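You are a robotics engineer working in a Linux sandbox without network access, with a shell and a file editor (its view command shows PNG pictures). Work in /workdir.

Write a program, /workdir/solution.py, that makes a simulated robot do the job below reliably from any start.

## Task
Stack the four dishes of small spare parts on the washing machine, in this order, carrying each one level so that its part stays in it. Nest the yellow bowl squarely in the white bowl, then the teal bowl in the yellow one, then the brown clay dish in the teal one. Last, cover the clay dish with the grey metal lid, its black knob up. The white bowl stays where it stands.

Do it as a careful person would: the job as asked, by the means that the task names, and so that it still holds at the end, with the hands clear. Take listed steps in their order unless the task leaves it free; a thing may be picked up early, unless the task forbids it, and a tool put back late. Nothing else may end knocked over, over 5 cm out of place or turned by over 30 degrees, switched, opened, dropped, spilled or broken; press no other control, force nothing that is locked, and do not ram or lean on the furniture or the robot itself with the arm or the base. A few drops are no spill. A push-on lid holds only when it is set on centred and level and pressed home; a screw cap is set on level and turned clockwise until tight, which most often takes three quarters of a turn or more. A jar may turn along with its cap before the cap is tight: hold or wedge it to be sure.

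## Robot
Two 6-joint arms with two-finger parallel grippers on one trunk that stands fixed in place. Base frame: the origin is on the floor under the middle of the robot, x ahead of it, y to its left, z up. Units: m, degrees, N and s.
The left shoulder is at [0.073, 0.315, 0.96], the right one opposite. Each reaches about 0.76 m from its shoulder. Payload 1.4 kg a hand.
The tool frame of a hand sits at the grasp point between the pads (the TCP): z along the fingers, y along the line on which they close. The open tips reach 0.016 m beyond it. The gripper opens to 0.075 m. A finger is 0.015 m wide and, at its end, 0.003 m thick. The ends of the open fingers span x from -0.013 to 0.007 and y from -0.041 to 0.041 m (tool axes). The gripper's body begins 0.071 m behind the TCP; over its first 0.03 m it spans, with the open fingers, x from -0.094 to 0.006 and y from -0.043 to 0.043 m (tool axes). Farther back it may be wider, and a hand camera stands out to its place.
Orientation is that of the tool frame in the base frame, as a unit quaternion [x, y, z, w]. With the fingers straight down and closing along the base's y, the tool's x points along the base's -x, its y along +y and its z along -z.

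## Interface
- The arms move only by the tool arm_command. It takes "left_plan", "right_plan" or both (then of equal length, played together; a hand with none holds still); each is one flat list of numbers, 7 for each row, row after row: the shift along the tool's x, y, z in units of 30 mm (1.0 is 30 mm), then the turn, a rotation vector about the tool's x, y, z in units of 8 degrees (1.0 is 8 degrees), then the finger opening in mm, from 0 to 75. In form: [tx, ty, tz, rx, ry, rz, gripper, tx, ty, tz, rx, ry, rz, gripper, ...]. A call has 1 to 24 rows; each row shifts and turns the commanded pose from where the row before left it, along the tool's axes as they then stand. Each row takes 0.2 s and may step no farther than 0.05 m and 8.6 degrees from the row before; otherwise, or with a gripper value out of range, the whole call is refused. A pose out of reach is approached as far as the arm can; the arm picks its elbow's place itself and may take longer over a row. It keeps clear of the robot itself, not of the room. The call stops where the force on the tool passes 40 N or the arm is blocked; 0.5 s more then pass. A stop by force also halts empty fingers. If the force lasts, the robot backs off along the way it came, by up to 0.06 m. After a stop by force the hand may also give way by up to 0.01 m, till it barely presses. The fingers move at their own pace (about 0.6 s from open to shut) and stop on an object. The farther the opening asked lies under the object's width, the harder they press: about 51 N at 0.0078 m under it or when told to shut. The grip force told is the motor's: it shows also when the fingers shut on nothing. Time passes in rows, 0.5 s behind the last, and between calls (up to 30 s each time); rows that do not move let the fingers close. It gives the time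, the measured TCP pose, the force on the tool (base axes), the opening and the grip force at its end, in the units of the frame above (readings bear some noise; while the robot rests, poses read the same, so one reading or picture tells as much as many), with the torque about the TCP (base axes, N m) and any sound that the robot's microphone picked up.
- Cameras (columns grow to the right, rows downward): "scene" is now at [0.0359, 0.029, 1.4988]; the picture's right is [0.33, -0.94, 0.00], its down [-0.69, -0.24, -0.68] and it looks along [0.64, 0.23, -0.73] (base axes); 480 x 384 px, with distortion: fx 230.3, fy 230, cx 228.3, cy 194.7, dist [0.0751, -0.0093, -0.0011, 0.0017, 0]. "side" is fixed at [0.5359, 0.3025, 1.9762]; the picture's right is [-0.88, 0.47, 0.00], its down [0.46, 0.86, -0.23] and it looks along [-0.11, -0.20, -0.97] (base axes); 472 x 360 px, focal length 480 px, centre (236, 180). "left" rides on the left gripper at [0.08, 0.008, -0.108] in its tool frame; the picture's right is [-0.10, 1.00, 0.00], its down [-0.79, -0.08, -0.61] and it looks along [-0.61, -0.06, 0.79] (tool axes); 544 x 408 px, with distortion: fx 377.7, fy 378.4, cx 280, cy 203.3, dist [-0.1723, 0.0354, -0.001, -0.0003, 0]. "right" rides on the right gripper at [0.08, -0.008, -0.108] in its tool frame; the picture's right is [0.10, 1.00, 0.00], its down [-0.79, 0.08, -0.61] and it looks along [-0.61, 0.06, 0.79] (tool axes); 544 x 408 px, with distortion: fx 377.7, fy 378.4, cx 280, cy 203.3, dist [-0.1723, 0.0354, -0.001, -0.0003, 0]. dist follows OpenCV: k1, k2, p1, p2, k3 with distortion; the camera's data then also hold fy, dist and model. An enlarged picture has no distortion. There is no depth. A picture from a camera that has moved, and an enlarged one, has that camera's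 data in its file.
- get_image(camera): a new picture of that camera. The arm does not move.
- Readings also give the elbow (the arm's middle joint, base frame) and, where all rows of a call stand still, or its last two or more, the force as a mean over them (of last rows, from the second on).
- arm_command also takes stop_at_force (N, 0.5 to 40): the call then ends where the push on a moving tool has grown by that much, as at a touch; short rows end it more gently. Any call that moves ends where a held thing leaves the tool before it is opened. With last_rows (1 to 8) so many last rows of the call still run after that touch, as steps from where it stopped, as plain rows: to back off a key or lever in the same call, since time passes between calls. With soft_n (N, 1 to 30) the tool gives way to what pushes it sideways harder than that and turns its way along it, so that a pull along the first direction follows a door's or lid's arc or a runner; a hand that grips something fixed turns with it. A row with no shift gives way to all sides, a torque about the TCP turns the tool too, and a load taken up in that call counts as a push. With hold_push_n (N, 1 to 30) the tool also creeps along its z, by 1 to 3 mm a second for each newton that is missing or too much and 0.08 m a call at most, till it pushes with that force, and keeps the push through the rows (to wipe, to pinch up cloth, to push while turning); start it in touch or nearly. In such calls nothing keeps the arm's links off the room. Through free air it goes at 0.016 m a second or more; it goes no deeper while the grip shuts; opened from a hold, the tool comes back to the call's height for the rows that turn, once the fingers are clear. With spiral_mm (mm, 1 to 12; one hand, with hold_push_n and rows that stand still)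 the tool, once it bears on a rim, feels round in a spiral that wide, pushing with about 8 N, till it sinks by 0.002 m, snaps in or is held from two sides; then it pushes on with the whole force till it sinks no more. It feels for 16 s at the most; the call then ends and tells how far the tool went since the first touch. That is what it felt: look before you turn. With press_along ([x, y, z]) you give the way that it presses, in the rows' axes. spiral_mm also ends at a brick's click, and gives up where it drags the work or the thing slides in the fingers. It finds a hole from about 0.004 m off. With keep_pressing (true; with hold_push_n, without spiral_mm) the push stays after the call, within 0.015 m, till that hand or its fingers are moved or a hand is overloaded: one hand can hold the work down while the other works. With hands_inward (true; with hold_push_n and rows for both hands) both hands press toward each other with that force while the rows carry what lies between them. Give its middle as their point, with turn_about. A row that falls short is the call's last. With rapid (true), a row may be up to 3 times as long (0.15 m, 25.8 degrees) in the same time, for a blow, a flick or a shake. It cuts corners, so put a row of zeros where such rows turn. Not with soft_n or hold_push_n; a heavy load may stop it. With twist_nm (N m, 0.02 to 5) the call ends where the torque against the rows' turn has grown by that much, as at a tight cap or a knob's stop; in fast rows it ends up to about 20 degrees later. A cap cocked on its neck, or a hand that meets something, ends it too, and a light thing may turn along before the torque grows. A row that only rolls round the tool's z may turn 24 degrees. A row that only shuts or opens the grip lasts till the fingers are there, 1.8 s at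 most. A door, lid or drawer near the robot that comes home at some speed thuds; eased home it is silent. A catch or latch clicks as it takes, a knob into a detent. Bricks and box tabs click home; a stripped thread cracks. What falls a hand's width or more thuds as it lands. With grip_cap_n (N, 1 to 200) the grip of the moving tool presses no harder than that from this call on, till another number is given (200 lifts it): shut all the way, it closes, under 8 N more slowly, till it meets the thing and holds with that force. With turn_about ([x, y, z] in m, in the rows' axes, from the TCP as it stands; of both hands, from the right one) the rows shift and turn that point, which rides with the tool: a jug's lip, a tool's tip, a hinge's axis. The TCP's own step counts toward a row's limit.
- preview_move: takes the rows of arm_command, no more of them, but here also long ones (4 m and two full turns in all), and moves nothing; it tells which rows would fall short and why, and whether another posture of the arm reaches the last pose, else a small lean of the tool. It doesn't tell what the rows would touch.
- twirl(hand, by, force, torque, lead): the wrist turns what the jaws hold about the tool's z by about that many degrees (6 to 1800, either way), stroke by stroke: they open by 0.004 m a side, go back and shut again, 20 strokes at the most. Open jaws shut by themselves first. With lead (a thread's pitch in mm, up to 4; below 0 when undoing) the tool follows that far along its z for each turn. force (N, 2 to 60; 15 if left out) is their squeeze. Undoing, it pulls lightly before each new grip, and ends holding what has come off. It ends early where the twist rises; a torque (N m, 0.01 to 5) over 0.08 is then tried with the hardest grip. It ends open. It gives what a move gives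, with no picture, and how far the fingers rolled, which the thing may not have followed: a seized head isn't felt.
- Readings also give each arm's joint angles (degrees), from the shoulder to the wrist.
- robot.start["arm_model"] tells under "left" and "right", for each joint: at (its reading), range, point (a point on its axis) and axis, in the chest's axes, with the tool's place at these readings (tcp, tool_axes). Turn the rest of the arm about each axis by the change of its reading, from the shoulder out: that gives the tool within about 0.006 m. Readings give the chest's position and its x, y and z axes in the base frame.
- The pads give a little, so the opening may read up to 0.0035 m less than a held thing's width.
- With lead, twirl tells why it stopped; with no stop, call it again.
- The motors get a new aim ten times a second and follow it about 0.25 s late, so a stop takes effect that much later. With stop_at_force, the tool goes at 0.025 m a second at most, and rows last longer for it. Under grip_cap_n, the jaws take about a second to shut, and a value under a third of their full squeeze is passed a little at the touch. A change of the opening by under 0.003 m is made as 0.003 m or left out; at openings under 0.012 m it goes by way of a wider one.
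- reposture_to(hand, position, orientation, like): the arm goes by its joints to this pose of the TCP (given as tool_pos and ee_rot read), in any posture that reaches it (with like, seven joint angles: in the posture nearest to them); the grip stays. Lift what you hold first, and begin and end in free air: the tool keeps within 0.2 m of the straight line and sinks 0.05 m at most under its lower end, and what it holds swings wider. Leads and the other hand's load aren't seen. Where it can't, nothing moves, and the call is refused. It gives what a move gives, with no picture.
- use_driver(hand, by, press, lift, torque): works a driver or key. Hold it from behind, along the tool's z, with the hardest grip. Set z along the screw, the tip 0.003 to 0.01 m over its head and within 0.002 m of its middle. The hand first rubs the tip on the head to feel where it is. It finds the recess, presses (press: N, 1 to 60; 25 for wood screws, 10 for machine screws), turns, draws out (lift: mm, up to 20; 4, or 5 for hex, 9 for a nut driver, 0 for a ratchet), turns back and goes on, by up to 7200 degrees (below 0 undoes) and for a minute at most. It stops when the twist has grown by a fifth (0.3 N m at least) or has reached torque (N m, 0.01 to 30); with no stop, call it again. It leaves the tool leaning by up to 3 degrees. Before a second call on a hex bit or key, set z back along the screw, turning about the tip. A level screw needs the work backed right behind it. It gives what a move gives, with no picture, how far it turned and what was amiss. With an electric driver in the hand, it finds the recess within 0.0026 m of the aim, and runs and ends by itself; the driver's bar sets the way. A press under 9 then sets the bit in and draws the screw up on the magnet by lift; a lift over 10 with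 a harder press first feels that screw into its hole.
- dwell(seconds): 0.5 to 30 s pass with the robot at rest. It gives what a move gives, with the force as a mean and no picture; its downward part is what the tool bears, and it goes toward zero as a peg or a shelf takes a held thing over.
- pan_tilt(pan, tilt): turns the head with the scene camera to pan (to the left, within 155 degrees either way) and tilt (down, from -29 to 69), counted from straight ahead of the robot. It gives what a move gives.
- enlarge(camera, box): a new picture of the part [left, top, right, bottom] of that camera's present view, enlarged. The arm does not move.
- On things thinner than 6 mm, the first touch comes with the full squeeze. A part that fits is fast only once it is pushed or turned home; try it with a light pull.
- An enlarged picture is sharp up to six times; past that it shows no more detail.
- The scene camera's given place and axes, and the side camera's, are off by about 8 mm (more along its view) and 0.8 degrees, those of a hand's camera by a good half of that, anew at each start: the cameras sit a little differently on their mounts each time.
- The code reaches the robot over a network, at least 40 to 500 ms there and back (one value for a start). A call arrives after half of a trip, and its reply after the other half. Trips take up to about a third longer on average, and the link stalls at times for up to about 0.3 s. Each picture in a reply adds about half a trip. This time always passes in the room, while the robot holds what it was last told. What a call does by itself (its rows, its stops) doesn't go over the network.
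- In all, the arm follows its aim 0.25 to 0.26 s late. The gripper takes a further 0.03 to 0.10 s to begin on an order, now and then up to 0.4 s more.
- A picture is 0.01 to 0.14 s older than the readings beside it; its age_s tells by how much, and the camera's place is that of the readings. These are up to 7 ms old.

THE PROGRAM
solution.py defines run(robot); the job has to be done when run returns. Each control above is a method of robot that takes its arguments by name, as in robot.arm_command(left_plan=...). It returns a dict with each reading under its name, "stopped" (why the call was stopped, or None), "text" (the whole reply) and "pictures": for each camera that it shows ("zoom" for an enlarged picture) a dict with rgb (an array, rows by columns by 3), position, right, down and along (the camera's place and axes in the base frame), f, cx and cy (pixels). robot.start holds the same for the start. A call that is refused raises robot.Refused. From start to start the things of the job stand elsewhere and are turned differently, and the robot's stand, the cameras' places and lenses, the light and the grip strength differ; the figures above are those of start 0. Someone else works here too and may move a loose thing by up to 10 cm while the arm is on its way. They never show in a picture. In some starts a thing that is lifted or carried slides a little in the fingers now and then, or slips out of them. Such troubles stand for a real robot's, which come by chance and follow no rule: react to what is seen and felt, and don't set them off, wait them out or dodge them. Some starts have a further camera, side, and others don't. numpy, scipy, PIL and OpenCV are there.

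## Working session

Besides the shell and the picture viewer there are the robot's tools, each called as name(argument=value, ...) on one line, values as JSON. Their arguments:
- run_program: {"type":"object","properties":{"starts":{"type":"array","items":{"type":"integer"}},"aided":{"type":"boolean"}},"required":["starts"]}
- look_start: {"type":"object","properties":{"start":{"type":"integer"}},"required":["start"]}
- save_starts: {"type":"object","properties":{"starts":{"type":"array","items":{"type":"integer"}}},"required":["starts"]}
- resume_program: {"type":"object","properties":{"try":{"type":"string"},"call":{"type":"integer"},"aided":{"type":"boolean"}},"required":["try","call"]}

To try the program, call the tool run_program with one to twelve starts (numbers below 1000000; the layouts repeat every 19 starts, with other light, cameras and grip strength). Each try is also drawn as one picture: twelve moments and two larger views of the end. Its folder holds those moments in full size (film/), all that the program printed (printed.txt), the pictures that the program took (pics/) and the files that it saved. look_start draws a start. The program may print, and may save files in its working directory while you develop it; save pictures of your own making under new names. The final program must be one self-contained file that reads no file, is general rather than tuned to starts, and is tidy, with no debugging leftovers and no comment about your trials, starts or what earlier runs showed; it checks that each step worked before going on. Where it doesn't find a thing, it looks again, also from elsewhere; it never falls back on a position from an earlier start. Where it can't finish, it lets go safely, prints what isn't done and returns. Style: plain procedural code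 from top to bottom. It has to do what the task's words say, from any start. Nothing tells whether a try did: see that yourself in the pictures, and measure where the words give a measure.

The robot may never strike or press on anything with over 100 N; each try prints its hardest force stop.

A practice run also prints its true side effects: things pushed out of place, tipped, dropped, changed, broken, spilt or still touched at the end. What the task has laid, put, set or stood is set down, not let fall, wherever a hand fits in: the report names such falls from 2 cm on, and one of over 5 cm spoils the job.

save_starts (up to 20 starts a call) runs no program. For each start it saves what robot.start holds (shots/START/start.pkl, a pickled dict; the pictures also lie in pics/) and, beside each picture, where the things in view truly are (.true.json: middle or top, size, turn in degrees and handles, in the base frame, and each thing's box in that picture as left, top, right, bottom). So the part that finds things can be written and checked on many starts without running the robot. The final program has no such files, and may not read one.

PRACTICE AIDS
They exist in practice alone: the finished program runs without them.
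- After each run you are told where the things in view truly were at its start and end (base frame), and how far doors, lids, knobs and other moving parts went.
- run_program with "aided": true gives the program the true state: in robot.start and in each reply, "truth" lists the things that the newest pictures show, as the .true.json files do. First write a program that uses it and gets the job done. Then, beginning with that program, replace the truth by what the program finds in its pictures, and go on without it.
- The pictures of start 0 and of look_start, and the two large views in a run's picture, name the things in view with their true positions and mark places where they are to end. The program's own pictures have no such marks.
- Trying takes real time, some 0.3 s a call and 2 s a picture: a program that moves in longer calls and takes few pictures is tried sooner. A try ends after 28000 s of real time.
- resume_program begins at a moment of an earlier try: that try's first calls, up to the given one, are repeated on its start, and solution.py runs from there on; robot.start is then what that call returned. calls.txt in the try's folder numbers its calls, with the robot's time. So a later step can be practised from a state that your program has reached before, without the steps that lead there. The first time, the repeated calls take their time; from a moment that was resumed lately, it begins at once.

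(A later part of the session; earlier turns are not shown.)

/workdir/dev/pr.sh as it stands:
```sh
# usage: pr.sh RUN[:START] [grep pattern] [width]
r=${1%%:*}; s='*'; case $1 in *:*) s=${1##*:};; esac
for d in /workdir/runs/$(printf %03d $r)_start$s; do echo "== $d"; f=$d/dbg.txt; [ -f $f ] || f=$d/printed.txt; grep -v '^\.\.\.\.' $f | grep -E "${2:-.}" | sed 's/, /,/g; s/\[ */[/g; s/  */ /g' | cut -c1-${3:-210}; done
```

run_program(starts=[17,14,9,1,2,4,6,7], aided=true)

```text
start 17: the program ran to its end; ended at 418 s after 341 calls; force stops 0; side effects: reel tipped; picture: runs/013_start17/film.png
truly, at the start (base frame, m): plastic bowl middle [0.55, 0.329, 0.883], turned 90.0 degrees; breakfast bowl top [0.61, 0.129, 0.855], turned 90.0 degrees; plastic bowl middle [0.73, -0.061, 0.883], turned 90.0 degrees; mill bowl top [0.55, 0.329, 0.855], turned 90.0 degrees; clay bowl middle [0.73, 0.309, 0.878], turned 90.0 degrees; fruit bowl top [0.73, -0.061, 0.855], turned 90.0 degrees; pot lid middle [0.55, -0.081, 0.873], turned 90.0 degrees; tumble dryer power button middle [0.434, 0.62, 0.76], slid to -0.0 (shut 0.0, open 0.002); tumble dryer start button middle [0.434, 0.515, 0.76], slid to -0.0 (shut 0.0, open 0.002); washing machine start button middle [0.454, -0.125, 0.76], slid to -0.0 (shut 0.0, open 0.002); clothes peg middle [0.533, 0.52, 0.855], turned 121.0 degrees; tumble dryer program dial middle [0.426, 0.775, 0.776], turned to -0.0 degrees (shut 0.0, open 315.0); arm of a red peg middle [0.541, 0.527, 0.855], turned to -0.0 degrees (shut 0.0, open 22.0); clothes peg middle [0.531, 0.685, 0.855], turned -164.0 degrees; arm of a pink peg middle [0.526, 0.695, 0.855], turned to -0.0 degrees (shut 0.0, open 22.0); clothes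 peg middle [0.556, 0.58, 0.855], turned 113.0 degrees
truly, at the end (base frame, m): plastic bowl middle [0.607, 0.129, 0.898], turned 89.0 degrees; breakfast bowl top [0.613, 0.13, 0.855], turned 88.0 degrees; plastic bowl middle [0.627, 0.134, 0.931], turned 97.0 degrees; mill bowl top [0.6, 0.127, 0.87], turned 89.0 degrees; clay bowl middle [0.711, 0.34, 0.878], turned 106.0 degrees; fruit bowl top [0.633, 0.134, 0.903], turned 97.0 degrees; pot lid middle [0.55, -0.081, 0.873], turned 90.0 degrees; clothes peg middle [0.533, 0.52, 0.855], turned 121.0 degrees; arm of a red peg middle [0.541, 0.527, 0.855], turned to -0.0 degrees (shut 0.0, open 22.0); clothes peg middle [0.556, 0.58, 0.855], turned 113.0 degrees; arm of a blue peg middle [0.565, 0.586, 0.855], turned to -0.0 degrees (shut 0.0, open 22.0); clothes peg middle [0.531, 0.685, 0.855], turned -164.0 degrees; arm of a pink peg middle [0.526, 0.695, 0.855], turned to -0.0 degrees (shut 0.0, open 22.0); arm of a pink peg middle [0.515, 0.732, 0.855], turned to -0.0 degrees (shut 0.0, open 22.0); arm of a green peg middle [0.621, 0.571, 0.855], turned to -0.0 degrees (shut 0.0, open 22.0); clothes peg middle [0.629, 0.532, 0.855], turned 4.0 degrees
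truly, parts that move: tumble dryer power button slides from 0 (shut) to 2 (open) mm: -0 at the start, -0 to -0 on the way, -0 at the end; tumble dryer start button slides from 0 (shut) to 2 (open) mm: -0 at the start, -0 to -0 on the way, -0 at the end; washing machine start button slides from 0 (shut) to 2 (open) mm: -0 at the start, -0 to -0 on the way, -0 at the end; tumble dryer program dial turns from 0 (shut) to 315 (open) degrees: -0 at the start, -0 to -0 on the way, -0 at the end; arm of a red peg turns from 0 (shut) to 22 (open) degrees: -0 at the start, -0 to -0 on the way, -0 at the end; arm of a pink peg turns from 0 (shut) to 22 (open) degrees: -0 at the start, -0 to -0 on the way, -0 at the end; arm of a pink peg turns from 0 (shut) to 22 (open) degrees: -0 at the start, -0 to -0 on the way, -0 at the end; arm of a pink peg turns from 0 (shut) to 22 (open) degrees: -0 at the start, -0 to -0 on the way, -0 at the end
  !! t 204.5 stopped stopped in row 10 (left hand): the held thing left the tool; the commanded pose is now the measured one
The clay dish: the left arm was stopped: stopped in row 10 (left hand): the held thing left the tool; the commanded pose is now the measured one.
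  !! t 291.0 left hand out of reach, approached as far as the arm can row 1 (row 1: the arm can't take that pose from this posture; short by 0.0 m and 5.0 degrees)
The clay dish: the fingers don't get round it.
The clay dish: the fingers don't get round it.
Not done

start 14: the program ran to its end; ended at 336 s after 263 calls; force stops 0; side effects: none; picture: runs/013_start14/film.png
truly, at the start (base frame, m): plastic bowl middle [0.55, 0.316, 0.883], turned 90.0 degrees; breakfast bowl top [0.61, 0.116, 0.855], turned 90.0 degrees; plastic bowl middle [0.73, -0.074, 0.883], turned 90.0 degrees; mill bowl top [0.55, 0.316, 0.855], turned 90.0 degrees; clay bowl middle [0.73, 0.296, 0.878], turned 90.0 degrees; fruit bowl top [0.73, -0.074, 0.855], turned 90.0 degrees; pot lid middle [0.534, -0.071, 0.873], turned 104.0 degrees; tumble dryer power button middle [0.434, 0.62, 0.76], slid to -0.0 (shut 0.0, open 0.002); tumble dryer start button middle [0.434, 0.515, 0.76], slid to -0.0 (shut 0.0, open 0.002); washing machine start button middle [0.454, -0.125, 0.76], slid to -0.0 (shut 0.0, open 0.002); clothes peg middle [0.516, 0.624, 0.855], turned 53.0 degrees; arm of a yellow peg middle [0.526, 0.619, 0.855], turned to -0.0 degrees (shut 0.0, open 22.0); clothes peg middle [0.533, 0.52, 0.855], turned 121.0 degrees; arm of a red peg middle [0.541, 0.527, 0.855], turned to -0.0 degrees (shut 0.0, open 22.0); tumble dryer program dial middle [0.426, 0.775, 0.776], turned to -0.0 degrees (shut 0.0, open 315.0); clothes peg middle [0.531, 0.685, 0.855], turned -164.0 degrees
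truly, at the end (base frame, m): plastic bowl middle [0.611, 0.115, 0.896], turned 88.0 degrees; breakfast bowl top [0.613, 0.116, 0.855], turned 90.0 degrees; plastic bowl middle [0.612, 0.115, 0.923], turned 88.0 degrees; mill bowl top [0.611, 0.115, 0.868], turned 88.0 degrees; clay bowl middle [0.614, 0.114, 0.959], turned 81.0 degrees; fruit bowl top [0.612, 0.115, 0.895], turned 88.0 degrees; pot lid middle [0.613, 0.115, 1.01], turned 124.0 degrees; clothes peg middle [0.533, 0.52, 0.855], turned 121.0 degrees; arm of a red peg middle [0.541, 0.527, 0.855], turned to -0.0 degrees (shut 0.0, open 22.0); clothes peg middle [0.516, 0.624, 0.855], turned 53.0 degrees; arm of a yellow peg middle [0.526, 0.619, 0.855], turned to -0.0 degrees (shut 0.0, open 22.0); clothes peg middle [0.556, 0.58, 0.855], turned 113.0 degrees; arm of a blue peg middle [0.565, 0.586, 0.855], turned to -0.0 degrees (shut 0.0, open 22.0); clothes peg middle [0.531, 0.685, 0.855], turned -164.0 degrees; arm of a pink peg middle [0.526, 0.695, 0.855], turned to -0.0 degrees (shut 0.0, open 22.0); arm of a green peg middle [0.621, 0.571, 0.855], turned to -0.0 degrees (shut 0.0, open 22.0)
truly, parts that move: tumble dryer power button slides from 0 (shut) to 2 (open) mm: -0 at the start, -0 to -0 on the way, -0 at the end; tumble dryer start button slides from 0 (shut) to 2 (open) mm: -0 at the start, -0 to -0 on the way, -0 at the end; washing machine start button slides from 0 (shut) to 2 (open) mm: -0 at the start, -0 to -0 on the way, -0 at the end; arm of a yellow peg turns from 0 (shut) to 22 (open) degrees: -0 at the start, -0 to -0 on the way, -0 at the end; arm of a red peg turns from 0 (shut) to 22 (open) degrees: -0 at the start, -0 to -0 on the way, -0 at the end; tumble dryer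 program dial turns from 0 (shut) to 315 (open) degrees: -0 at the start, -0 to -0 on the way, -0 at the end; arm of a pink peg turns from 0 (shut) to 22 (open) degrees: -0 at the start, -0 to -0 on the way, -0 at the end; arm of a blue peg turns from 0 (shut) to 22 (open) degrees: -0 at the start, -0 to -0 on the way, -0 at the end

start 9: the program ran to its end; ended at 416 s after 323 calls; force stops 0; side effects: none; picture: runs/013_start9/film.png
truly, at the start (base frame, m): plastic bowl middle [0.556, 0.3, 0.883], turned 90.0 degrees; breakfast bowl top [0.616, 0.1, 0.855], turned 90.0 degrees; plastic bowl middle [0.736, -0.09, 0.883], turned 90.0 degrees; mill bowl top [0.556, 0.3, 0.855], turned 90.0 degrees; clay bowl middle [0.736, 0.28, 0.878], turned 90.0 degrees; fruit bowl top [0.736, -0.09, 0.855], turned 90.0 degrees; pot lid middle [0.486, -0.113, 0.873], turned 176.0 degrees; washing machine soap drawer middle [0.487, 0.266, 0.77], slid to 0.0 (shut 0.0, open 0.2); coat button middle [0.556, 0.3, 0.857], turned 90.0 degrees; washing machine start button middle [0.404, -0.175, 0.76], slid to -0.0 (shut 0.0, open 0.002); clothes peg middle [0.483, 0.47, 0.855], turned 121.0 degrees; arm of a red peg middle [0.491, 0.477, 0.855], turned to -0.0 degrees (shut 0.0, open 22.0); tumble dryer start button middle [0.384, 0.465, 0.76], slid to -0.0 (shut 0.0, open 0.002); washing machine program dial middle [0.396, 0.085, 0.776], turned to -0.0 degrees (shut 0.0, open 315.0); arm of a yellow peg middle [0.582, 0.471, 0.855], turned to -0.0 degrees (shut 0.0, open 22.0); clothes peg middle [0.506, 0.53, 0.855], turned 113.0 degrees
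truly, at the end (base frame, m): plastic bowl middle [0.623, 0.109, 0.901], turned 86.0 degrees; breakfast bowl top [0.623, 0.109, 0.855], turned 96.0 degrees; plastic bowl middle [0.624, 0.107, 0.935], turned 102.0 degrees; mill bowl top [0.623, 0.109, 0.873], turned 86.0 degrees; clay bowl middle [0.736, 0.28, 0.878], turned 90.0 degrees; fruit bowl top [0.625, 0.106, 0.907], turned 102.0 degrees; pot lid middle [0.486, -0.113, 0.873], turned 176.0 degrees; clothes peg middle [0.466, 0.574, 0.855], turned 53.0 degrees; arm of a yellow peg middle [0.476, 0.569, 0.855], turned to -0.0 degrees (shut 0.0, open 22.0); clothes peg middle [0.483, 0.47, 0.855], turned 121.0 degrees; arm of a red peg middle [0.491, 0.477, 0.855], turned to -0.0 degrees (shut 0.0, open 22.0); clothes peg middle [0.506, 0.53, 0.855], turned 113.0 degrees; arm of a blue peg middle [0.515, 0.536, 0.855], turned to -0.0 degrees (shut 0.0, open 22.0); clothes peg middle [0.481, 0.635, 0.855], turned -164.0 degrees; arm of a pink peg middle [0.476, 0.645, 0.855], turned to -0.0 degrees (shut 0.0, open 22.0); arm of a pink peg middle [0.465, 0.682, 0.855], turned to -0.0 degrees (shut 0.0, open 22.0)
truly, parts that move: washing machine soap drawer slides from 0 (shut) to 200 (open) mm: 0 at the start, 0 to 0 on the way, 0 at the end; washing machine start button slides from 0 (shut) to 2 (open) mm: -0 at the start, -0 to -0 on the way, -0 at the end; arm of a red peg turns from 0 (shut) to 22 (open) degrees: -0 at the start, -0 to -0 on the way, -0 at the end; tumble dryer start button slides from 0 (shut) to 2 (open) mm: -0 at the start, -0 to -0 on the way, -0 at the end; washing machine program dial turns from 0 (shut) to 315 (open) degrees: -0 at the start, -0 to -0 on the way, -0 at the end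; arm of a yellow peg turns from 0 (shut) to 22 (open) degrees: -0 at the start, -0 to -0 on the way, -0 at the end; washing machine power button slides from 0 (shut) to 2 (open) mm: -0 at the start, -0 to -0 on the way, -0 at the end; arm of a blue peg turns from 0 (shut) to 22 (open) degrees: -0 at the start, -0 to -0 on the way, -0 at the end
d as far as the arm can row 1 (row 1: the arm can't take that pose from this posture; short by 0.007 m and 1.0 degrees)
  !! t 388.8 left hand out of reach, approached as far as the arm can row 1 (row 1: the arm can't take that pose from this posture; short by 0.006 m and 1.0 degrees)
  !! t 389.6 left hand out of reach, approached as far as the arm can row 1 (row 1: the arm can't take that pose from this posture; short by 0.007 m and 1.0 degrees)
  !! t 390.4 left hand out of reach, approached as far as the arm can row 1 (row 1: the arm can't take that pose from this posture; short by 0.006 m and 1.0 degrees)
  !! t 391.2 left hand out of reach, approached as far as the arm can row 1 (row 1: the arm can't take that pose from this posture; short by 0.006 m and 1.0 degrees)
  !! t 392.4 left hand out of reach, approached as far as the arm can row 1 (row 1: the arm can't take that pose from this posture; short by 0.006 m and 1.0 degrees)
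  !! t 393.4 left hand out of reach, approached as far as the arm can row 1 (row 1: the arm can't take that pose from this posture; short by 0.005 m and 1.0 degrees)
  !! t 394.2 left hand out of reach, approached as far as the arm can row 1 (row 1: the arm can't take that pose from this posture; short by 0.004 m and 1.0 degrees)
  !! t 395.4 left hand out of reach, approached as far as the arm can row 1 (row 1: the arm can't take that pose from this posture; short by 0.003 m and 0.0 degrees)
  !! t 396.4 left hand out of reach, approached as far as the arm can row 1 (row 1: the arm can't take that pose from this posture; short by 0.005 m and 1.0 degrees)
  !! t 397.6 left hand out of reach, approached as far as the arm can row 1 (row 1: the arm can't take that pose from this posture; short by 0.005 m and 1.0 degrees)
  !! t 398.4 left hand out of reach, approached as far as the arm can row 1 (row 1: the arm can't take that pose from this posture; short by 0.004 m and 1.0 degrees)
  !! t 399.2 left hand out of reach, approached as far as the arm can row 1 (row 1: the arm can't take that pose from this posture; short by 0.003 m and 0.0 degrees)
  !! t 400.1 left hand out of reach, approached as far as the arm can row 1 (row 1: the arm can't take that pose from this posture; short by 0.003 m and 0.0 degrees)
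  !! t 400.9 left hand out of reach, approached as far as the arm can row 1 (row 1: the arm can't take that pose from this posture; short by 0.003 m and 0.0 degrees)
The clay dish: the fingers don't get round it.
Not done

start 1: the program ran to its end; ended at 636 s after 413 calls; force stops 0; side effects: reel tipped; reel was pushed out of place; peg was pushed out of place; picture: runs/013_start1/film.png
truly, at the start (base frame, m): plastic bowl middle [0.471, 0.25, 0.883], turned 90.0 degrees; breakfast bowl top [0.531, 0.05, 0.855], turned 90.0 degrees; plastic bowl middle [0.651, -0.14, 0.883], turned 90.0 degrees; mill bowl top [0.471, 0.25, 0.855], turned 90.0 degrees; clay bowl middle [0.651, 0.23, 0.878], turned 90.0 degrees; fruit bowl top [0.651, -0.14, 0.855], turned 90.0 degrees; pot lid middle [0.471, -0.16, 0.873], turned 90.0 degrees; washing machine start button middle [0.404, -0.225, 0.76], slid to -0.0 (shut 0.0, open 0.002); coat button middle [0.471, 0.25, 0.857], turned 90.0 degrees; tumble dryer start button middle [0.384, 0.415, 0.76], slid to -0.0 (shut 0.0, open 0.002); clothes peg middle [0.483, 0.42, 0.855], turned 121.0 degrees; washing machine power button middle [0.404, -0.12, 0.76], slid to -0.0 (shut 0.0, open 0.002); arm of a red peg middle [0.491, 0.427, 0.855], turned to -0.0 degrees (shut 0.0, open 22.0); washing machine soap drawer middle [0.487, 0.216, 0.77], slid to 0.0 (shut 0.0, open 0.2); tumble dryer power button middle [0.384, 0.52, 0.76], slid to -0.0 (shut 0.0, open 0.002); clothes peg middle [0.506, 0.48, 0.855], turned 113.0 degrees
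truly, at the end (base frame, m): plastic bowl middle [0.552, 0.049, 0.906], turned 92.0 degrees; breakfast bowl top [0.553, 0.049, 0.855], turned 109.0 degrees; plastic bowl middle [0.554, 0.051, 0.94], turned 104.0 degrees; mill bowl top [0.552, 0.048, 0.878], turned 92.0 degrees; clay bowl middle [0.548, 0.326, 0.878], turned 23.0 degrees; fruit bowl top [0.555, 0.051, 0.912], turned 104.0 degrees; pot lid middle [0.53, -0.182, 0.873], turned 90.0 degrees; clothes peg middle [0.466, 0.524, 0.855], turned 53.0 degrees; arm of a yellow peg middle [0.476, 0.519, 0.855], turned to -0.0 degrees (shut 0.0, open 22.0); clothes peg middle [0.481, 0.585, 0.855], turned -164.0 degrees; arm of a pink peg middle [0.476, 0.595, 0.855], turned to -0.0 degrees (shut 0.0, open 22.0); clothes peg middle [0.506, 0.48, 0.855], turned 113.0 degrees; arm of a pink peg middle [0.465, 0.632, 0.855], turned to -0.0 degrees (shut 0.0, open 22.0); arm of a blue peg middle [0.515, 0.486, 0.855], turned to -0.0 degrees (shut 0.0, open 22.0); clothes peg middle [0.483, 0.42, 0.855], turned 121.0 degrees; clothes peg middle [0.465, 0.643, 0.855], turned -10.0 degrees
truly, parts that move: washing machine start button slides from 0 (shut) to 2 (open) mm: -0 at the start, -0 to -0 on the way, -0 at the end; tumble dryer start button slides from 0 (shut) to 2 (open) mm: -0 at the start, -0 to -0 on the way, -0 at the end; washing machine power button slides from 0 (shut) to 2 (open) mm: -0 at the start, -0 to -0 on the way, -0 at the end; arm of a red peg turns from 0 (shut) to 22 (open) degrees: -0 at the start, -0 to -0 on the way, -0 at the end; washing machine soap drawer slides from 0 (shut) to 200 (open) mm: 0 at the start, 0 to 0 on the way, 0 at the end; tumble dryer power button slides from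 0 (shut) to 2 (open) mm: -0 at the start, -0 to -0 on the way, -0 at the end; arm of a yellow peg turns from 0 (shut) to 22 (open) degrees: -0 at the start, -0 to -0 on the way, -0 at the end; arm of a pink peg turns from 0 (shut) to 22 (open) degrees: -0 at the start, -0 to -0 on the way, -0 at the end
  !! t 206.7 stopped stopped in row 5 (left hand): the held thing left the tool; the commanded pose is now the measured one
  !! t 206.7 heard thud
The clay dish: the left arm was stopped: stopped in row 5 (left hand): the held thing left the tool; the commanded pose is now the measured one.
The lid: it is no longer where it was seen.
The lid: it is no longer where it was seen.
The lid: it is no longer where it was seen.
The lid: it is no longer where it was seen.
Not done
!! jump lid t 534.0 536.6 [ 0.471 -0.16   0.873] [ 0.53  -0.182  0.873] tool 0.11 -> 0.11

start 2: the program ran to its end; ended at 490 s after 299 calls; force stops 0; side effects: none; picture: runs/013_start2/film.png
truly, at the start (base frame, m): plastic bowl middle [0.527, 0.3, 0.883], turned 90.0 degrees; breakfast bowl top [0.587, 0.1, 0.855], turned 90.0 degrees; plastic bowl middle [0.707, -0.09, 0.883], turned 90.0 degrees; mill bowl top [0.527, 0.3, 0.855], turned 90.0 degrees; clay bowl middle [0.707, 0.28, 0.878], turned 90.0 degrees; fruit bowl top [0.707, -0.09, 0.855], turned 90.0 degrees; pot lid middle [0.502, -0.136, 0.873], turned -148.0 degrees; tumble dryer power button middle [0.384, 0.57, 0.76], slid to -0.0 (shut 0.0, open 0.002); washing machine start button middle [0.404, -0.175, 0.76], slid to -0.0 (shut 0.0, open 0.002); clothes peg middle [0.466, 0.574, 0.855], turned 53.0 degrees; arm of a yellow peg middle [0.476, 0.569, 0.855], turned to -0.0 degrees (shut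 0.0, open 22.0); tumble dryer start button middle [0.384, 0.465, 0.76], slid to -0.0 (shut 0.0, open 0.002); tumble dryer program dial middle [0.376, 0.725, 0.776], turned to -0.0 degrees (shut 0.0, open 315.0); clothes peg middle [0.481, 0.635, 0.855], turned -164.0 degrees; arm of a pink peg middle [0.476, 0.645, 0.855], turned to -0.0 degrees (shut 0.0, open 22.0); arm of a pink peg middle [0.465, 0.682, 0.855], turned to -0.0 degrees (shut 0.0, open 22.0)
truly, at the end (base frame, m): plastic bowl middle [0.582, 0.113, 0.896], turned 89.0 degrees; breakfast bowl top [0.587, 0.114, 0.855], turned 89.0 degrees; plastic bowl middle [0.602, 0.111, 0.929], turned 118.0 degrees; mill bowl top [0.575, 0.112, 0.869], turned 89.0 degrees; clay bowl middle [0.707, 0.28, 0.878], turned 90.0 degrees; fruit bowl top [0.612, 0.109, 0.902], turned 118.0 degrees; pot lid middle [0.502, -0.136, 0.873], turned -148.0 degrees; clothes peg middle [0.466, 0.574, 0.855], turned 53.0 degrees; arm of a yellow peg middle [0.476, 0.569, 0.855], turned to -0.0 degrees (shut 0.0, open 22.0); clothes peg middle [0.483, 0.47, 0.855], turned 121.0 degrees; arm of a red peg middle [0.491, 0.477, 0.855], turned to -0.0 degrees (shut 0.0, open 22.0); clothes peg middle [0.506, 0.53, 0.855], turned 113.0 degrees; arm of a blue peg middle [0.515, 0.536, 0.855], turned to -0.0 degrees (shut 0.0, open 22.0); clothes peg middle [0.481, 0.635, 0.855], turned -164.0 degrees; arm of a pink peg middle [0.476, 0.645, 0.855], turned to -0.0 degrees (shut 0.0, open 22.0); arm of a pink peg middle [0.465, 0.682, 0.855], turned to -0.0 degrees (shut 0.0, open 22.0)
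truly, parts that move: tumble dryer power button slides from 0 (shut) to 2 (open) mm: -0 at the start, -0 to -0 on the way, -0 at the end; washing machine start button slides from 0 (shut) to 2 (open) mm: -0 at the start, -0 to -0 on the way, -0 at the end; arm of a yellow peg turns from 0 (shut) to 22 (open) degrees: -0 at the start, -0 to -0 on the way, -0 at the end; tumble dryer start button slides from 0 (shut) to 2 (open) mm: -0 at the start, -0 to -0 on the way, -0 at the end; tumble dryer program dial turns from 0 (shut) to 315 (open) degrees: -0 at the start, -0 to -0 on the way, -0 at the end; arm of a pink peg turns from 0 (shut) to 22 (open) degrees: -0 at the start, -0 to -0 on the way, -0 at the end; arm of a pink peg turns from 0 (shut) to 22 (open) degrees: -0 at the start, -0 to -0 on the way, -0 at the end; arm of a red peg turns from 0 (shut) to 22 (open) degrees: -0 at the start, -0 to -0 on the way, -0 at the end
The clay dish: the fingers don't get round it.
The clay dish: it is no longer where it was seen.
Not done

start 4: the program ran to its end; ended at 269 s after 215 calls; force stops 0; side effects: none; picture: runs/013_start4/film.png
truly, at the start (base frame, m): plastic bowl middle [0.5, 0.258, 0.883], turned 90.0 degrees; breakfast bowl top [0.56, 0.058, 0.855], turned 90.0 degrees; plastic bowl middle [0.68, -0.132, 0.883], turned 90.0 degrees; mill bowl top [0.5, 0.258, 0.855], turned 90.0 degrees; clay bowl middle [0.68, 0.238, 0.878], turned 90.0 degrees; fruit bowl top [0.68, -0.132, 0.855], turned 90.0 degrees; pot lid middle [0.49, -0.148, 0.873], turned -172.0 degrees; washing machine start button middle [0.404, -0.175, 0.76], slid to -0.0 (shut 0.0, open 0.002); coat button middle [0.5, 0.258, 0.857], turned 90.0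 degrees; washing machine soap drawer middle [0.487, 0.266, 0.77], slid to 0.0 (shut 0.0, open 0.2); tumble dryer start button middle [0.384, 0.465, 0.76], slid to -0.0 (shut 0.0, open 0.002); clothes peg middle [0.483, 0.47, 0.855], turned 121.0 degrees; washing machine program dial middle [0.396, 0.085, 0.776], turned to -0.0 degrees (shut 0.0, open 315.0); arm of a red peg middle [0.491, 0.477, 0.855], turned to -0.0 degrees (shut 0.0, open 22.0); clothes peg middle [0.506, 0.53, 0.855], turned 113.0 degrees; arm of a blue peg middle [0.515, 0.536, 0.855], turned to -0.0 degrees (shut 0.0, open 22.0)
truly, at the end (base frame, m): plastic bowl middle [0.561, 0.058, 0.906], turned 75.0 degrees; breakfast bowl top [0.56, 0.058, 0.855], turned 90.0 degrees; plastic bowl middle [0.559, 0.059, 0.933], turned 111.0 degrees; mill bowl top [0.563, 0.057, 0.878], turned 75.0 degrees; clay bowl middle [0.559, 0.058, 0.97], turned 73.0 degrees; fruit bowl top [0.559, 0.059, 0.905], turned 111.0 degrees; pot lid middle [0.562, 0.06, 1.021], turned -150.0 degrees; clothes peg middle [0.466, 0.574, 0.855], turned 53.0 degrees; arm of a yellow peg middle [0.476, 0.569, 0.855], turned to -0.0 degrees (shut 0.0, open 22.0); clothes peg middle [0.483, 0.47, 0.855], turned 121.0 degrees; arm of a red peg middle [0.491, 0.477, 0.855], turned to -0.0 degrees (shut 0.0, open 22.0); clothes peg middle [0.506, 0.53, 0.855], turned 113.0 degrees; arm of a blue peg middle [0.515, 0.536, 0.855], turned to -0.0 degrees (shut 0.0, open 22.0); clothes peg middle [0.481, 0.635, 0.855], turned -164.0 degrees; arm of a pink peg middle [0.476, 0.645, 0.855], turned to -0.0 degrees (shut 0.0, open 22.0); arm of a pink peg middle [0.465, 0.682, 0.855], turned to -0.0 degrees (shut 0.0, open 22.0)
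truly, parts that move: washing machine start button slides from 0 (shut) to 2 (open) mm: -0 at the start, -0 to -0 on the way, -0 at the end; washing machine soap drawer slides from 0 (shut) to 200 (open) mm: 0 at the start, 0 to 0 on the way, 0 at the end; tumble dryer start button slides from 0 (shut) to 2 (open) mm: -0 at the start, -0 to -0 on the way, -0 at the end; washing machine program dial turns from 0 (shut) to 315 (open) degrees: -0 at the start, -0 to -0 on the way, -0 at the end; arm of a red peg turns from 0 (shut) to 22 (open) degrees: -0 at the start, -0 to -0 on the way, -0 at the end; arm of a blue peg turns from 0 (shut) to 22 (open) degrees: -0 at the start, -0 to -0 on the way, -0 at the end; arm of a yellow peg turns from 0 (shut) to 22 (open) degrees: -0 at the start, -0 to -0 on the way, -0 at the end; arm of a green peg turns from 0 (shut) to 22 (open) degrees: -0 at the start, -0 to -0 on the way, -0 at the end

start 6: the program ran to its end; ended at 595 s after 429 calls; force stops 0; side effects: none; picture: runs/013_start6/film.png
truly, at the start (base frame, m): plastic bowl middle [0.45, 0.265, 0.883], turned 90.0 degrees; breakfast bowl top [0.51, 0.065, 0.855], turned 90.0 degrees; plastic bowl middle [0.63, -0.125, 0.883], turned 90.0 degrees; mill bowl top [0.45, 0.265, 0.855], turned 90.0 degrees; clay bowl middle [0.63, 0.245, 0.878], turned 90.0 degrees; fruit bowl top [0.63, -0.125, 0.855], turned 90.0 degrees; pot lid middle [0.453, -0.127, 0.873], turned 91.0 degrees; coat button middle [0.45, 0.265, 0.857], turned 90.0 degrees; washing machine soap drawer middle [0.437, 0.266, 0.77], slid to 0.0 (shut 0.0, open 0.2); washing machine start button middle [0.354, -0.175, 0.76], slid to -0.0 (shut 0.0, open 0.002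); tumble dryer start button middle [0.334, 0.465, 0.76], slid to -0.0 (shut 0.0, open 0.002); clothes peg middle [0.433, 0.47, 0.855], turned 121.0 degrees; arm of a red peg middle [0.441, 0.477, 0.855], turned to -0.0 degrees (shut 0.0, open 22.0); washing machine program dial middle [0.346, 0.085, 0.776], turned to -0.0 degrees (shut 0.0, open 315.0); clothes peg middle [0.456, 0.53, 0.855], turned 113.0 degrees; arm of a yellow peg middle [0.532, 0.471, 0.855], turned to -0.0 degrees (shut 0.0, open 22.0)
truly, at the end (base frame, m): plastic bowl middle [0.512, 0.065, 0.902], turned 77.0 degrees; breakfast bowl top [0.512, 0.065, 0.855], turned 88.0 degrees; plastic bowl middle [0.513, 0.065, 0.929], turned 113.0 degrees; mill bowl top [0.511, 0.065, 0.874], turned 77.0 degrees; clay bowl middle [0.517, 0.064, 0.962], turned 75.0 degrees; fruit bowl top [0.512, 0.065, 0.901], turned 113.0 degrees; pot lid middle [0.513, 0.066, 1.013], turned 114.0 degrees; arm of a yellow peg middle [0.426, 0.569, 0.855], turned to -0.0 degrees (shut 0.0, open 22.0); clothes peg middle [0.416, 0.574, 0.855], turned 53.0 degrees; clothes peg middle [0.433, 0.47, 0.855], turned 121.0 degrees; arm of a red peg middle [0.441, 0.477, 0.855], turned to -0.0 degrees (shut 0.0, open 22.0); clothes peg middle [0.456, 0.53, 0.855], turned 113.0 degrees; arm of a blue peg middle [0.465, 0.536, 0.855], turned to -0.0 degrees (shut 0.0, open 22.0); clothes peg middle [0.431, 0.635, 0.855], turned -164.0 degrees; arm of a pink peg middle [0.426, 0.645, 0.855], turned to -0.0 degrees (shut 0.0, open 22.0); arm of a green peg middle [0.521, 0.521, 0.855], turned to -0.0 degrees (shut 0.0, open 22.0)
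truly, parts that move: washing machine soap drawer slides from 0 (shut) to 200 (open) mm: 0 at the start, 0 to 0 on the way, 0 at the end; washing machine start button slides from 0 (shut) to 2 (open) mm: -0 at the start, -0 to -0 on the way, -0 at the end; tumble dryer start button slides from 0 (shut) to 2 (open) mm: -0 at the start, -0 to -0 on the way, -0 at the end; arm of a red peg turns from 0 (shut) to 22 (open) degrees: -0 at the start, -0 to -0 on the way, -0 at the end; washing machine program dial turns from 0 (shut) to 315 (open) degrees: -0 at the start, -0 to -0 on the way, -0 at the end; arm of a yellow peg turns from 0 (shut) to 22 (open) degrees: -0 at the start, -0 to -0 on the way, -0 at the end; arm of a blue peg turns from 0 (shut) to 22 (open) degrees: -0 at the start, -0 to -0 on the way, -0 at the end; arm of a pink peg turns from 0 (shut) to 22 (open) degrees: -0 at the start, -0 to -0 on the way, -0 at the end
Not done

start 7: the program ran to its end; ended at 94 s after 72 calls; force stops 0; side effects: none; picture: runs/013_start7/film.png
truly, at the start (base frame, m): plastic bowl middle [0.506, 0.3, 0.883], turned 90.0 degrees; breakfast bowl top [0.566, 0.1, 0.855], turned 90.0 degrees; plastic bowl middle [0.686, -0.09, 0.883], turned 90.0 degrees; mill bowl top [0.506, 0.3, 0.855], turned 90.0 degrees; clay bowl middle [0.686, 0.28, 0.878], turned 90.0 degrees; fruit bowl top [0.686, -0.09, 0.855], turned 90.0 degrees; pot lid middle [0.48, -0.137, 0.873], turned -121.0 degrees; clothes peg middle [0.416, 0.574, 0.855], turned 53.0 degrees; tumble dryer power button middle [0.334, 0.57, 0.76], slid to -0.0 (shut 0.0, open 0.002); arm of a yellow peg middle [0.426, 0.569, 0.855], turned to -0.0 degrees (shut 0.0, open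 22.0); clothes peg middle [0.431, 0.635, 0.855], turned -164.0 degrees; arm of a pink peg middle [0.426, 0.645, 0.855], turned to -0.0 degrees (shut 0.0, open 22.0); tumble dryer start button middle [0.334, 0.465, 0.76], slid to -0.0 (shut 0.0, open 0.002); clothes peg middle [0.456, 0.53, 0.855], turned 113.0 degrees; washing machine start button middle [0.354, -0.175, 0.76], slid to -0.0 (shut 0.0, open 0.002); clothes peg middle [0.433, 0.47, 0.855], turned 121.0 degrees
truly, at the end (base frame, m): plastic bowl middle [0.561, 0.109, 0.896], turned 92.0 degrees; breakfast bowl top [0.56, 0.11, 0.855], turned 93.0 degrees; plastic bowl middle [0.686, -0.09, 0.883], turned 90.0 degrees; mill bowl top [0.561, 0.109, 0.868], turned 92.0 degrees; clay bowl middle [0.686, 0.28, 0.878], turned 90.0 degrees; fruit bowl top [0.686, -0.09, 0.855], turned 90.0 degrees; pot lid middle [0.48, -0.137, 0.873], turned -121.0 degrees; clothes peg middle [0.416, 0.574, 0.855], turned 53.0 degrees; arm of a yellow peg middle [0.426, 0.569, 0.855], turned to -0.0 degrees (shut 0.0, open 22.0); clothes peg middle [0.433, 0.47, 0.855], turned 121.0 degrees; clothes peg middle [0.456, 0.53, 0.855], turned 113.0 degrees; arm of a red peg middle [0.441, 0.477, 0.855], turned to -0.0 degrees (shut 0.0, open 22.0); arm of a blue peg middle [0.465, 0.536, 0.855], turned to -0.0 degrees (shut 0.0, open 22.0); clothes peg middle [0.431, 0.635, 0.855], turned -164.0 degrees; arm of a pink peg middle [0.426, 0.645, 0.855], turned to -0.0 degrees (shut 0.0, open 22.0); arm of a green peg middle [0.521, 0.521, 0.855], turned to -0.0 degrees (shut 0.0, open 22.0)
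truly, parts that move: tumble dryer power button slides from 0 (shut) to 2 (open) mm: -0 at the start, -0 to -0 on the way, -0 at the end; arm of a yellow peg turns from 0 (shut) to 22 (open) degrees: -0 at the start, -0 to -0 on the way, -0 at the end; arm of a pink peg turns from 0 (shut) to 22 (open) degrees: -0 at the start, -0 to -0 on the way, -0 at the end; tumble dryer start button slides from 0 (shut) to 2 (open) mm: -0 at the start, -0 to -0 on the way, -0 at the end; washing machine start button slides from 0 (shut) to 2 (open) mm: -0 at the start, -0 to -0 on the way, -0 at the end; arm of a red peg turns from 0 (shut) to 22 (open) degrees: -0 at the start, -0 to -0 on the way, -0 at the end; arm of a blue peg turns from 0 (shut) to 22 (open) degrees: -0 at the start, -0 to -0 on the way, -0 at the end; arm of a green peg turns from 0 (shut) to 22 (open) degrees: -0 at the start, -0 to -0 on the way, -0 at the end
Traceback (most recent call last):
  File "solution.py", line 931, in run
    plain_run(Counting(robot))
    ~~~~~~~~~^^^^^^^^^^^^^^^^^
  File "solution.py", line 842, in
```

```bash
cd /workdir && sh dev/pr.sh 13:7 . 190 | tail -32; sh dev/pr.sh 13 'plan|stands|The |Not' 120
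```

```text
 down t 68.0 w 0.0024 15.7 F [-0.6,-0.2,2.5] lag [-3. 0. -4.] | white [0.566,0.1,0.883] 0 90.0 | yellow [0.567,0.1,0.91] 1 81.0 | part [7. -2.] 1
 fit 22 scene yellow d [0.8 0.1 -0.9] tilt [-0.2 0.1] m 0.49 c 1 dbt 1.9 err [8. 1. 4.]
 bear [0.3 -0. 4.9] [-0.2 0.1] sunk 5.0 excess 0.0
 down t 69.6 w 0.0024 15.5 F [-0.5,0.3,0.6] lag [-4. 0. -4.] | white [0.566,0.1,0.883] 0 90.0 | yellow [0.566,0.1,0.905] 0 81.0 | part [8. -2.] 0
 fit 23 scene yellow d [-2.1 -0. 1.2] tilt [-0.5 0.3] m 0.46 c 1 dbt 2.0 err [6. 1. 6.]
 bear [-1.9 0.2 2.1] [-0.5 0.3] sunk 3.4 excess 0.0
 down t 71.2 w 0.0024 16.4 F [0.2,-0.5,1.4] lag [-4. 1. -4.] | white [0.566,0.1,0.883] 0 90.0 | yellow [0.566,0.1,0.901] 0 81.0 | part [8. -2.] 0
 fit 24 scene yellow d [0.4 -0. 0.3] tilt [-0.2 0.4] m 0.45 c 1 dbt 2.0 err [7. 0. 5.]
 bear [-0.1 -0.1 0.8] [-0.2 0.4] sunk 1.4 excess 2.6
 down t 72.7 w 0.0024 15.5 F [-8.1,2.2,-1.9] lag [-4. 0. -2.] | white [0.567,0.1,0.883] 0 90.0 | yellow [0.567,0.1,0.9] 0 81.0 | part [8. -3.] 0
 fit 25 scene yellow d [0.4 0.2 0.4] tilt [-0.1 0.3] m 0.46 c 1 dbt 2.0 err [7. 1. 6.]
 bear [-0. -0.1 1. ] [-0.1 0.3] sunk 0.0 excess 6.6
 down t 74.4 w 0.0024 16.3 F [-2.6,0.6,2.2] lag [-4. 0. 2.] | white [0.567,0.1,0.883] 0 90.0 | yellow [0.567,0.1,0.9] 0 81.0 | part [8. -2.] 0
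 fit 26 scene yellow d [0.9 -0. -0.8] tilt [-0.5 -0.3] m 0.47 c 1 dbt 2.0 err [8. 1. 4.]
 bear [2.5 -0.3 -0.3] [-0.5 -0.3] sunk 0.9 excess 9.7
 down t 75.9 w 0.0024 16.3 F [-7.5,2.3,3.3] lag [-2. 0. 5.] | white [0.569,0.1,0.883] 0 89.0 | yellow [0.569,0.1,0.9] 1 80.0 | part [8. -3.] 1
 seated t 75.9 w 0.0024 16.3 F [-7.5,2.3,3.3] lag [-2. 0. 5.] | white [0.569,0.1,0.883] 0 89.0 | yellow [0.569,0.1,0.9] 1 80.0 | part [8. -3.] 1
snap seated yellow call 63
 clear t 92.2 w 0.0749 0.0 F [-0.2,-1.5,0.0] lag [1. 2. 0.] | white [0.56,0.11,0.883] -1 93.0 | yellow [0.561,0.109,0.896] 0 92.0
 fit 27 scene yellow d [-5.1 9.1 -4.4] tilt [-0.2 0.1] m 0.54 c 1 dbt 1.8 err [8. 1. 4.]
 stands? yellow [-5.1 9.1 -4.4] [-0.2 0.1]
 fit 28 scene yellow d [-0.9 -0.4 0.9] tilt [-0.1 0.1] m 0.55 c 1 dbt 1.8 err [7. 0. 5.]
Traceback (most recent call last):
 File "solution.py",line 931,in run
 plain_run(Counting(robot))
 ~~~~~~~~~^^^^^^^^^^^^^^^^^
 File "solution.py",line 842,in run
 survey([name])
 ~~~~~~^^^^^^^^
 File "solution.py",line 811,in survey
 raise Setback(f"the {WORDS[name]} is nowhere to be seen")
<run_path>.Setback: the yellow bowl is nowhere to be seen
== /workdir/runs/013_start1
plan yellow left 120 120 40 0.3
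 stands? yellow [-0.4 -0.3 6.6] [-0.4 0.7]
plan teal right -120 -130 45 0.4
 stands? teal [0.8 0.4 4.7] [-0.6 -1.1]
plan clay left 120 120 40 0.3
The clay dish: the left arm was stopped: stopped in row 5 (left hand): the held thing left the tool; the commanded pose 
 stands? clay [-22.7 -2.6 -3.1] [-1.1 -1.2]
plan clay left 120 120 40 4.8
 stands? clay [-21.3 -1. -9. ] [-0.4 -0.1]
plan clay left 120 120 40 111.0
 stands? clay [-1.1 2.9 -4.8] [-18.6 2.9]
plan clay right -110 -130 50 2.5
 stands? clay [-3. -2.8 -2.7] [-1.8 -1. ]
plan lid left 90 90 45 0.4
The lid: it is no longer where it was seen.
plan lid right -90 -90 55 2.9
The lid: it is no longer where it was seen.
plan lid right -90 -90 55 2.9
The lid: it is no longer where it was seen.
plan lid right -90 -90 55 2.8
The lid: it is no longer where it was seen.
Not done
== /workdir/runs/013_start14
plan yellow left 120 120 40 0.3
 stands? yellow [2.8 2.2 -5. ] [0.9 -0.5]
plan teal right -110 -120 65 9.9
 stands? teal [0.6 -3. -2.2] [-0.2 -1.7]
plan clay left 120 120 50 0.8
 stands? clay [0.2 -1.7 4.9] [-3.2 -0.3]
plan lid left 90 90 50 0.7
 stands? lid [-0.8 -0.1 2.4] [-3.4 -0.6]
== /workdir/runs/013_start17
plan yellow left 120 120 40 0.3
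 stands? yellow [2.1 0.1 -3.8] [-0.9 -0.6]
plan teal right 140 120 65 10.0
 stands? teal [1.9 1.3 3.9] [-0.7 -0.4]
plan clay left 120 120 50 0.8
The clay dish: the left arm was stopped: stopped in row 10 (left hand): the held thing left the tool; the commanded pose
 stands? clay [-25.6 -4.9 -1.7] [-1.2 -0.6]
plan clay left 120 120 40 4.7
 stands? clay [-19.2 -0.9 -1.2] [-11.3 0.7]
plan clay left 110 120 40 3.7
The clay dish: the fingers don't get round it.
 stands? clay [-19.2 -0.9 -1.2] [-11.3 0.7]
plan clay left 110 120 40 3.7
The clay dish: the fingers don't get round it.
 stands? clay [-19.3 -0.9 -1.2] [-11.3 0.7]
Not done
== /workdir/runs/013_start2
plan yellow left 120 120 40 0.3
 stands? yellow [-2.2 8.7 -4.5] [0.6 0.6]
plan teal right -130 -120 55 2.8
 stands? teal [1.8 1.4 4.6] [-0.9 -1.2]
plan clay left 120 120 45 0.4
The clay dish: the fingers don't get round it.
 stands? clay [-24.6 -4.8 -2.3] [-1.4 -1.5]
plan clay left 120 120 40 4.1
 stands? clay [-17.8 -2.2 -1.6] [-9.9 2.2]
plan clay right -110 -130 65 3.6
The clay dish: it is no longer where it was seen.
 stands? clay [-19.1 -3.6 -1.9] [-12.1 -0.1]
plan clay left 110 120 40 3.4
 stands? clay [-18.1 -0.7 -5.9] [-18.5 4.8]
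Not done
== /workdir/runs/013_start4
plan yellow left 120 120 40 0.3
 stands? yellow [-0.4 0.3 5.5] [-3.1 1.2]
plan teal right -120 -120 50 0.8
 stands? teal [-1. 0.7 -2.5] [-2.1 0.4]
plan clay left 120 120 40 0.3
 stands? clay [0.2 -0.4 5.8] [-0.8 1.1]
plan lid left 90 90 50 0.7
 stands? lid [2.2 1.7 1.3] [-0.9 1.1]
== /workdir/runs/013_start6
plan yellow left 120 120 40 0.3
 stands? yellow [1.3 -0.4 3.7] [-0.8 0.5]
plan teal right -130 -130 45 0.4
 stands? teal [1.1 0.5 -2.9] [0.9 0.6]
plan clay left 120 120 40 0.3
 stands? clay [0.3 -0.4 2.7] [-5.5 1.6]
plan lid left 90 90 40 0.5
 stands? lid [2.3 0.3 0.2] [-6.4 1.9]
plan lid left 90 90 40 0.2
 stands? lid [1.1 -0.9 -0.5] [-6.6 2.1]
plan lid left 90 90 40 0.2
 stands? lid [1.7 -0.9 -0.4] [-6.9 1.9]
plan lid left 90 90 40 0.2
 stands? lid [1.9 -0.8 -0.8] [-7.1 1.9]
Not done
== /workdir/runs/013_start7
plan yellow left 120 120 40 0.3
 stands? yellow [-5.1 9.1 -4.4] [-0.2 0.1]
== /workdir/runs/013_start9
plan yellow left 120 120 45 0.4
 stands? yellow [-1.7 7.6 1.2] [-0.4 0.6]
plan teal right -120 -120 65 10.6
 stands? teal [1.3 0.6 4.3] [-0.8 -0.6]
plan clay left 120 120 50 2.6
The clay dish: the fingers don't get round it.
 stands? clay [-26.5 -4.8 -3.4] [-1.3 -0.8]
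plan clay left 120 120 50 5.9
The clay dish: it comes to rest too high.
 stands? clay [-19.7 -3.9 -3.3] [-2.4 2.7]
plan clay left -110 -130 50 7.0
The clay dish: the fingers shut on nothing.
 stands? clay [-19.7 -3.9 -3.3] [-2.4 2.7]
plan clay left -110 -130 50 7.1
The clay dish: the fingers don't get round it.
 stands? clay [-19.7 -3.9 -3.3] [-2.4 2.7]
Not done
```

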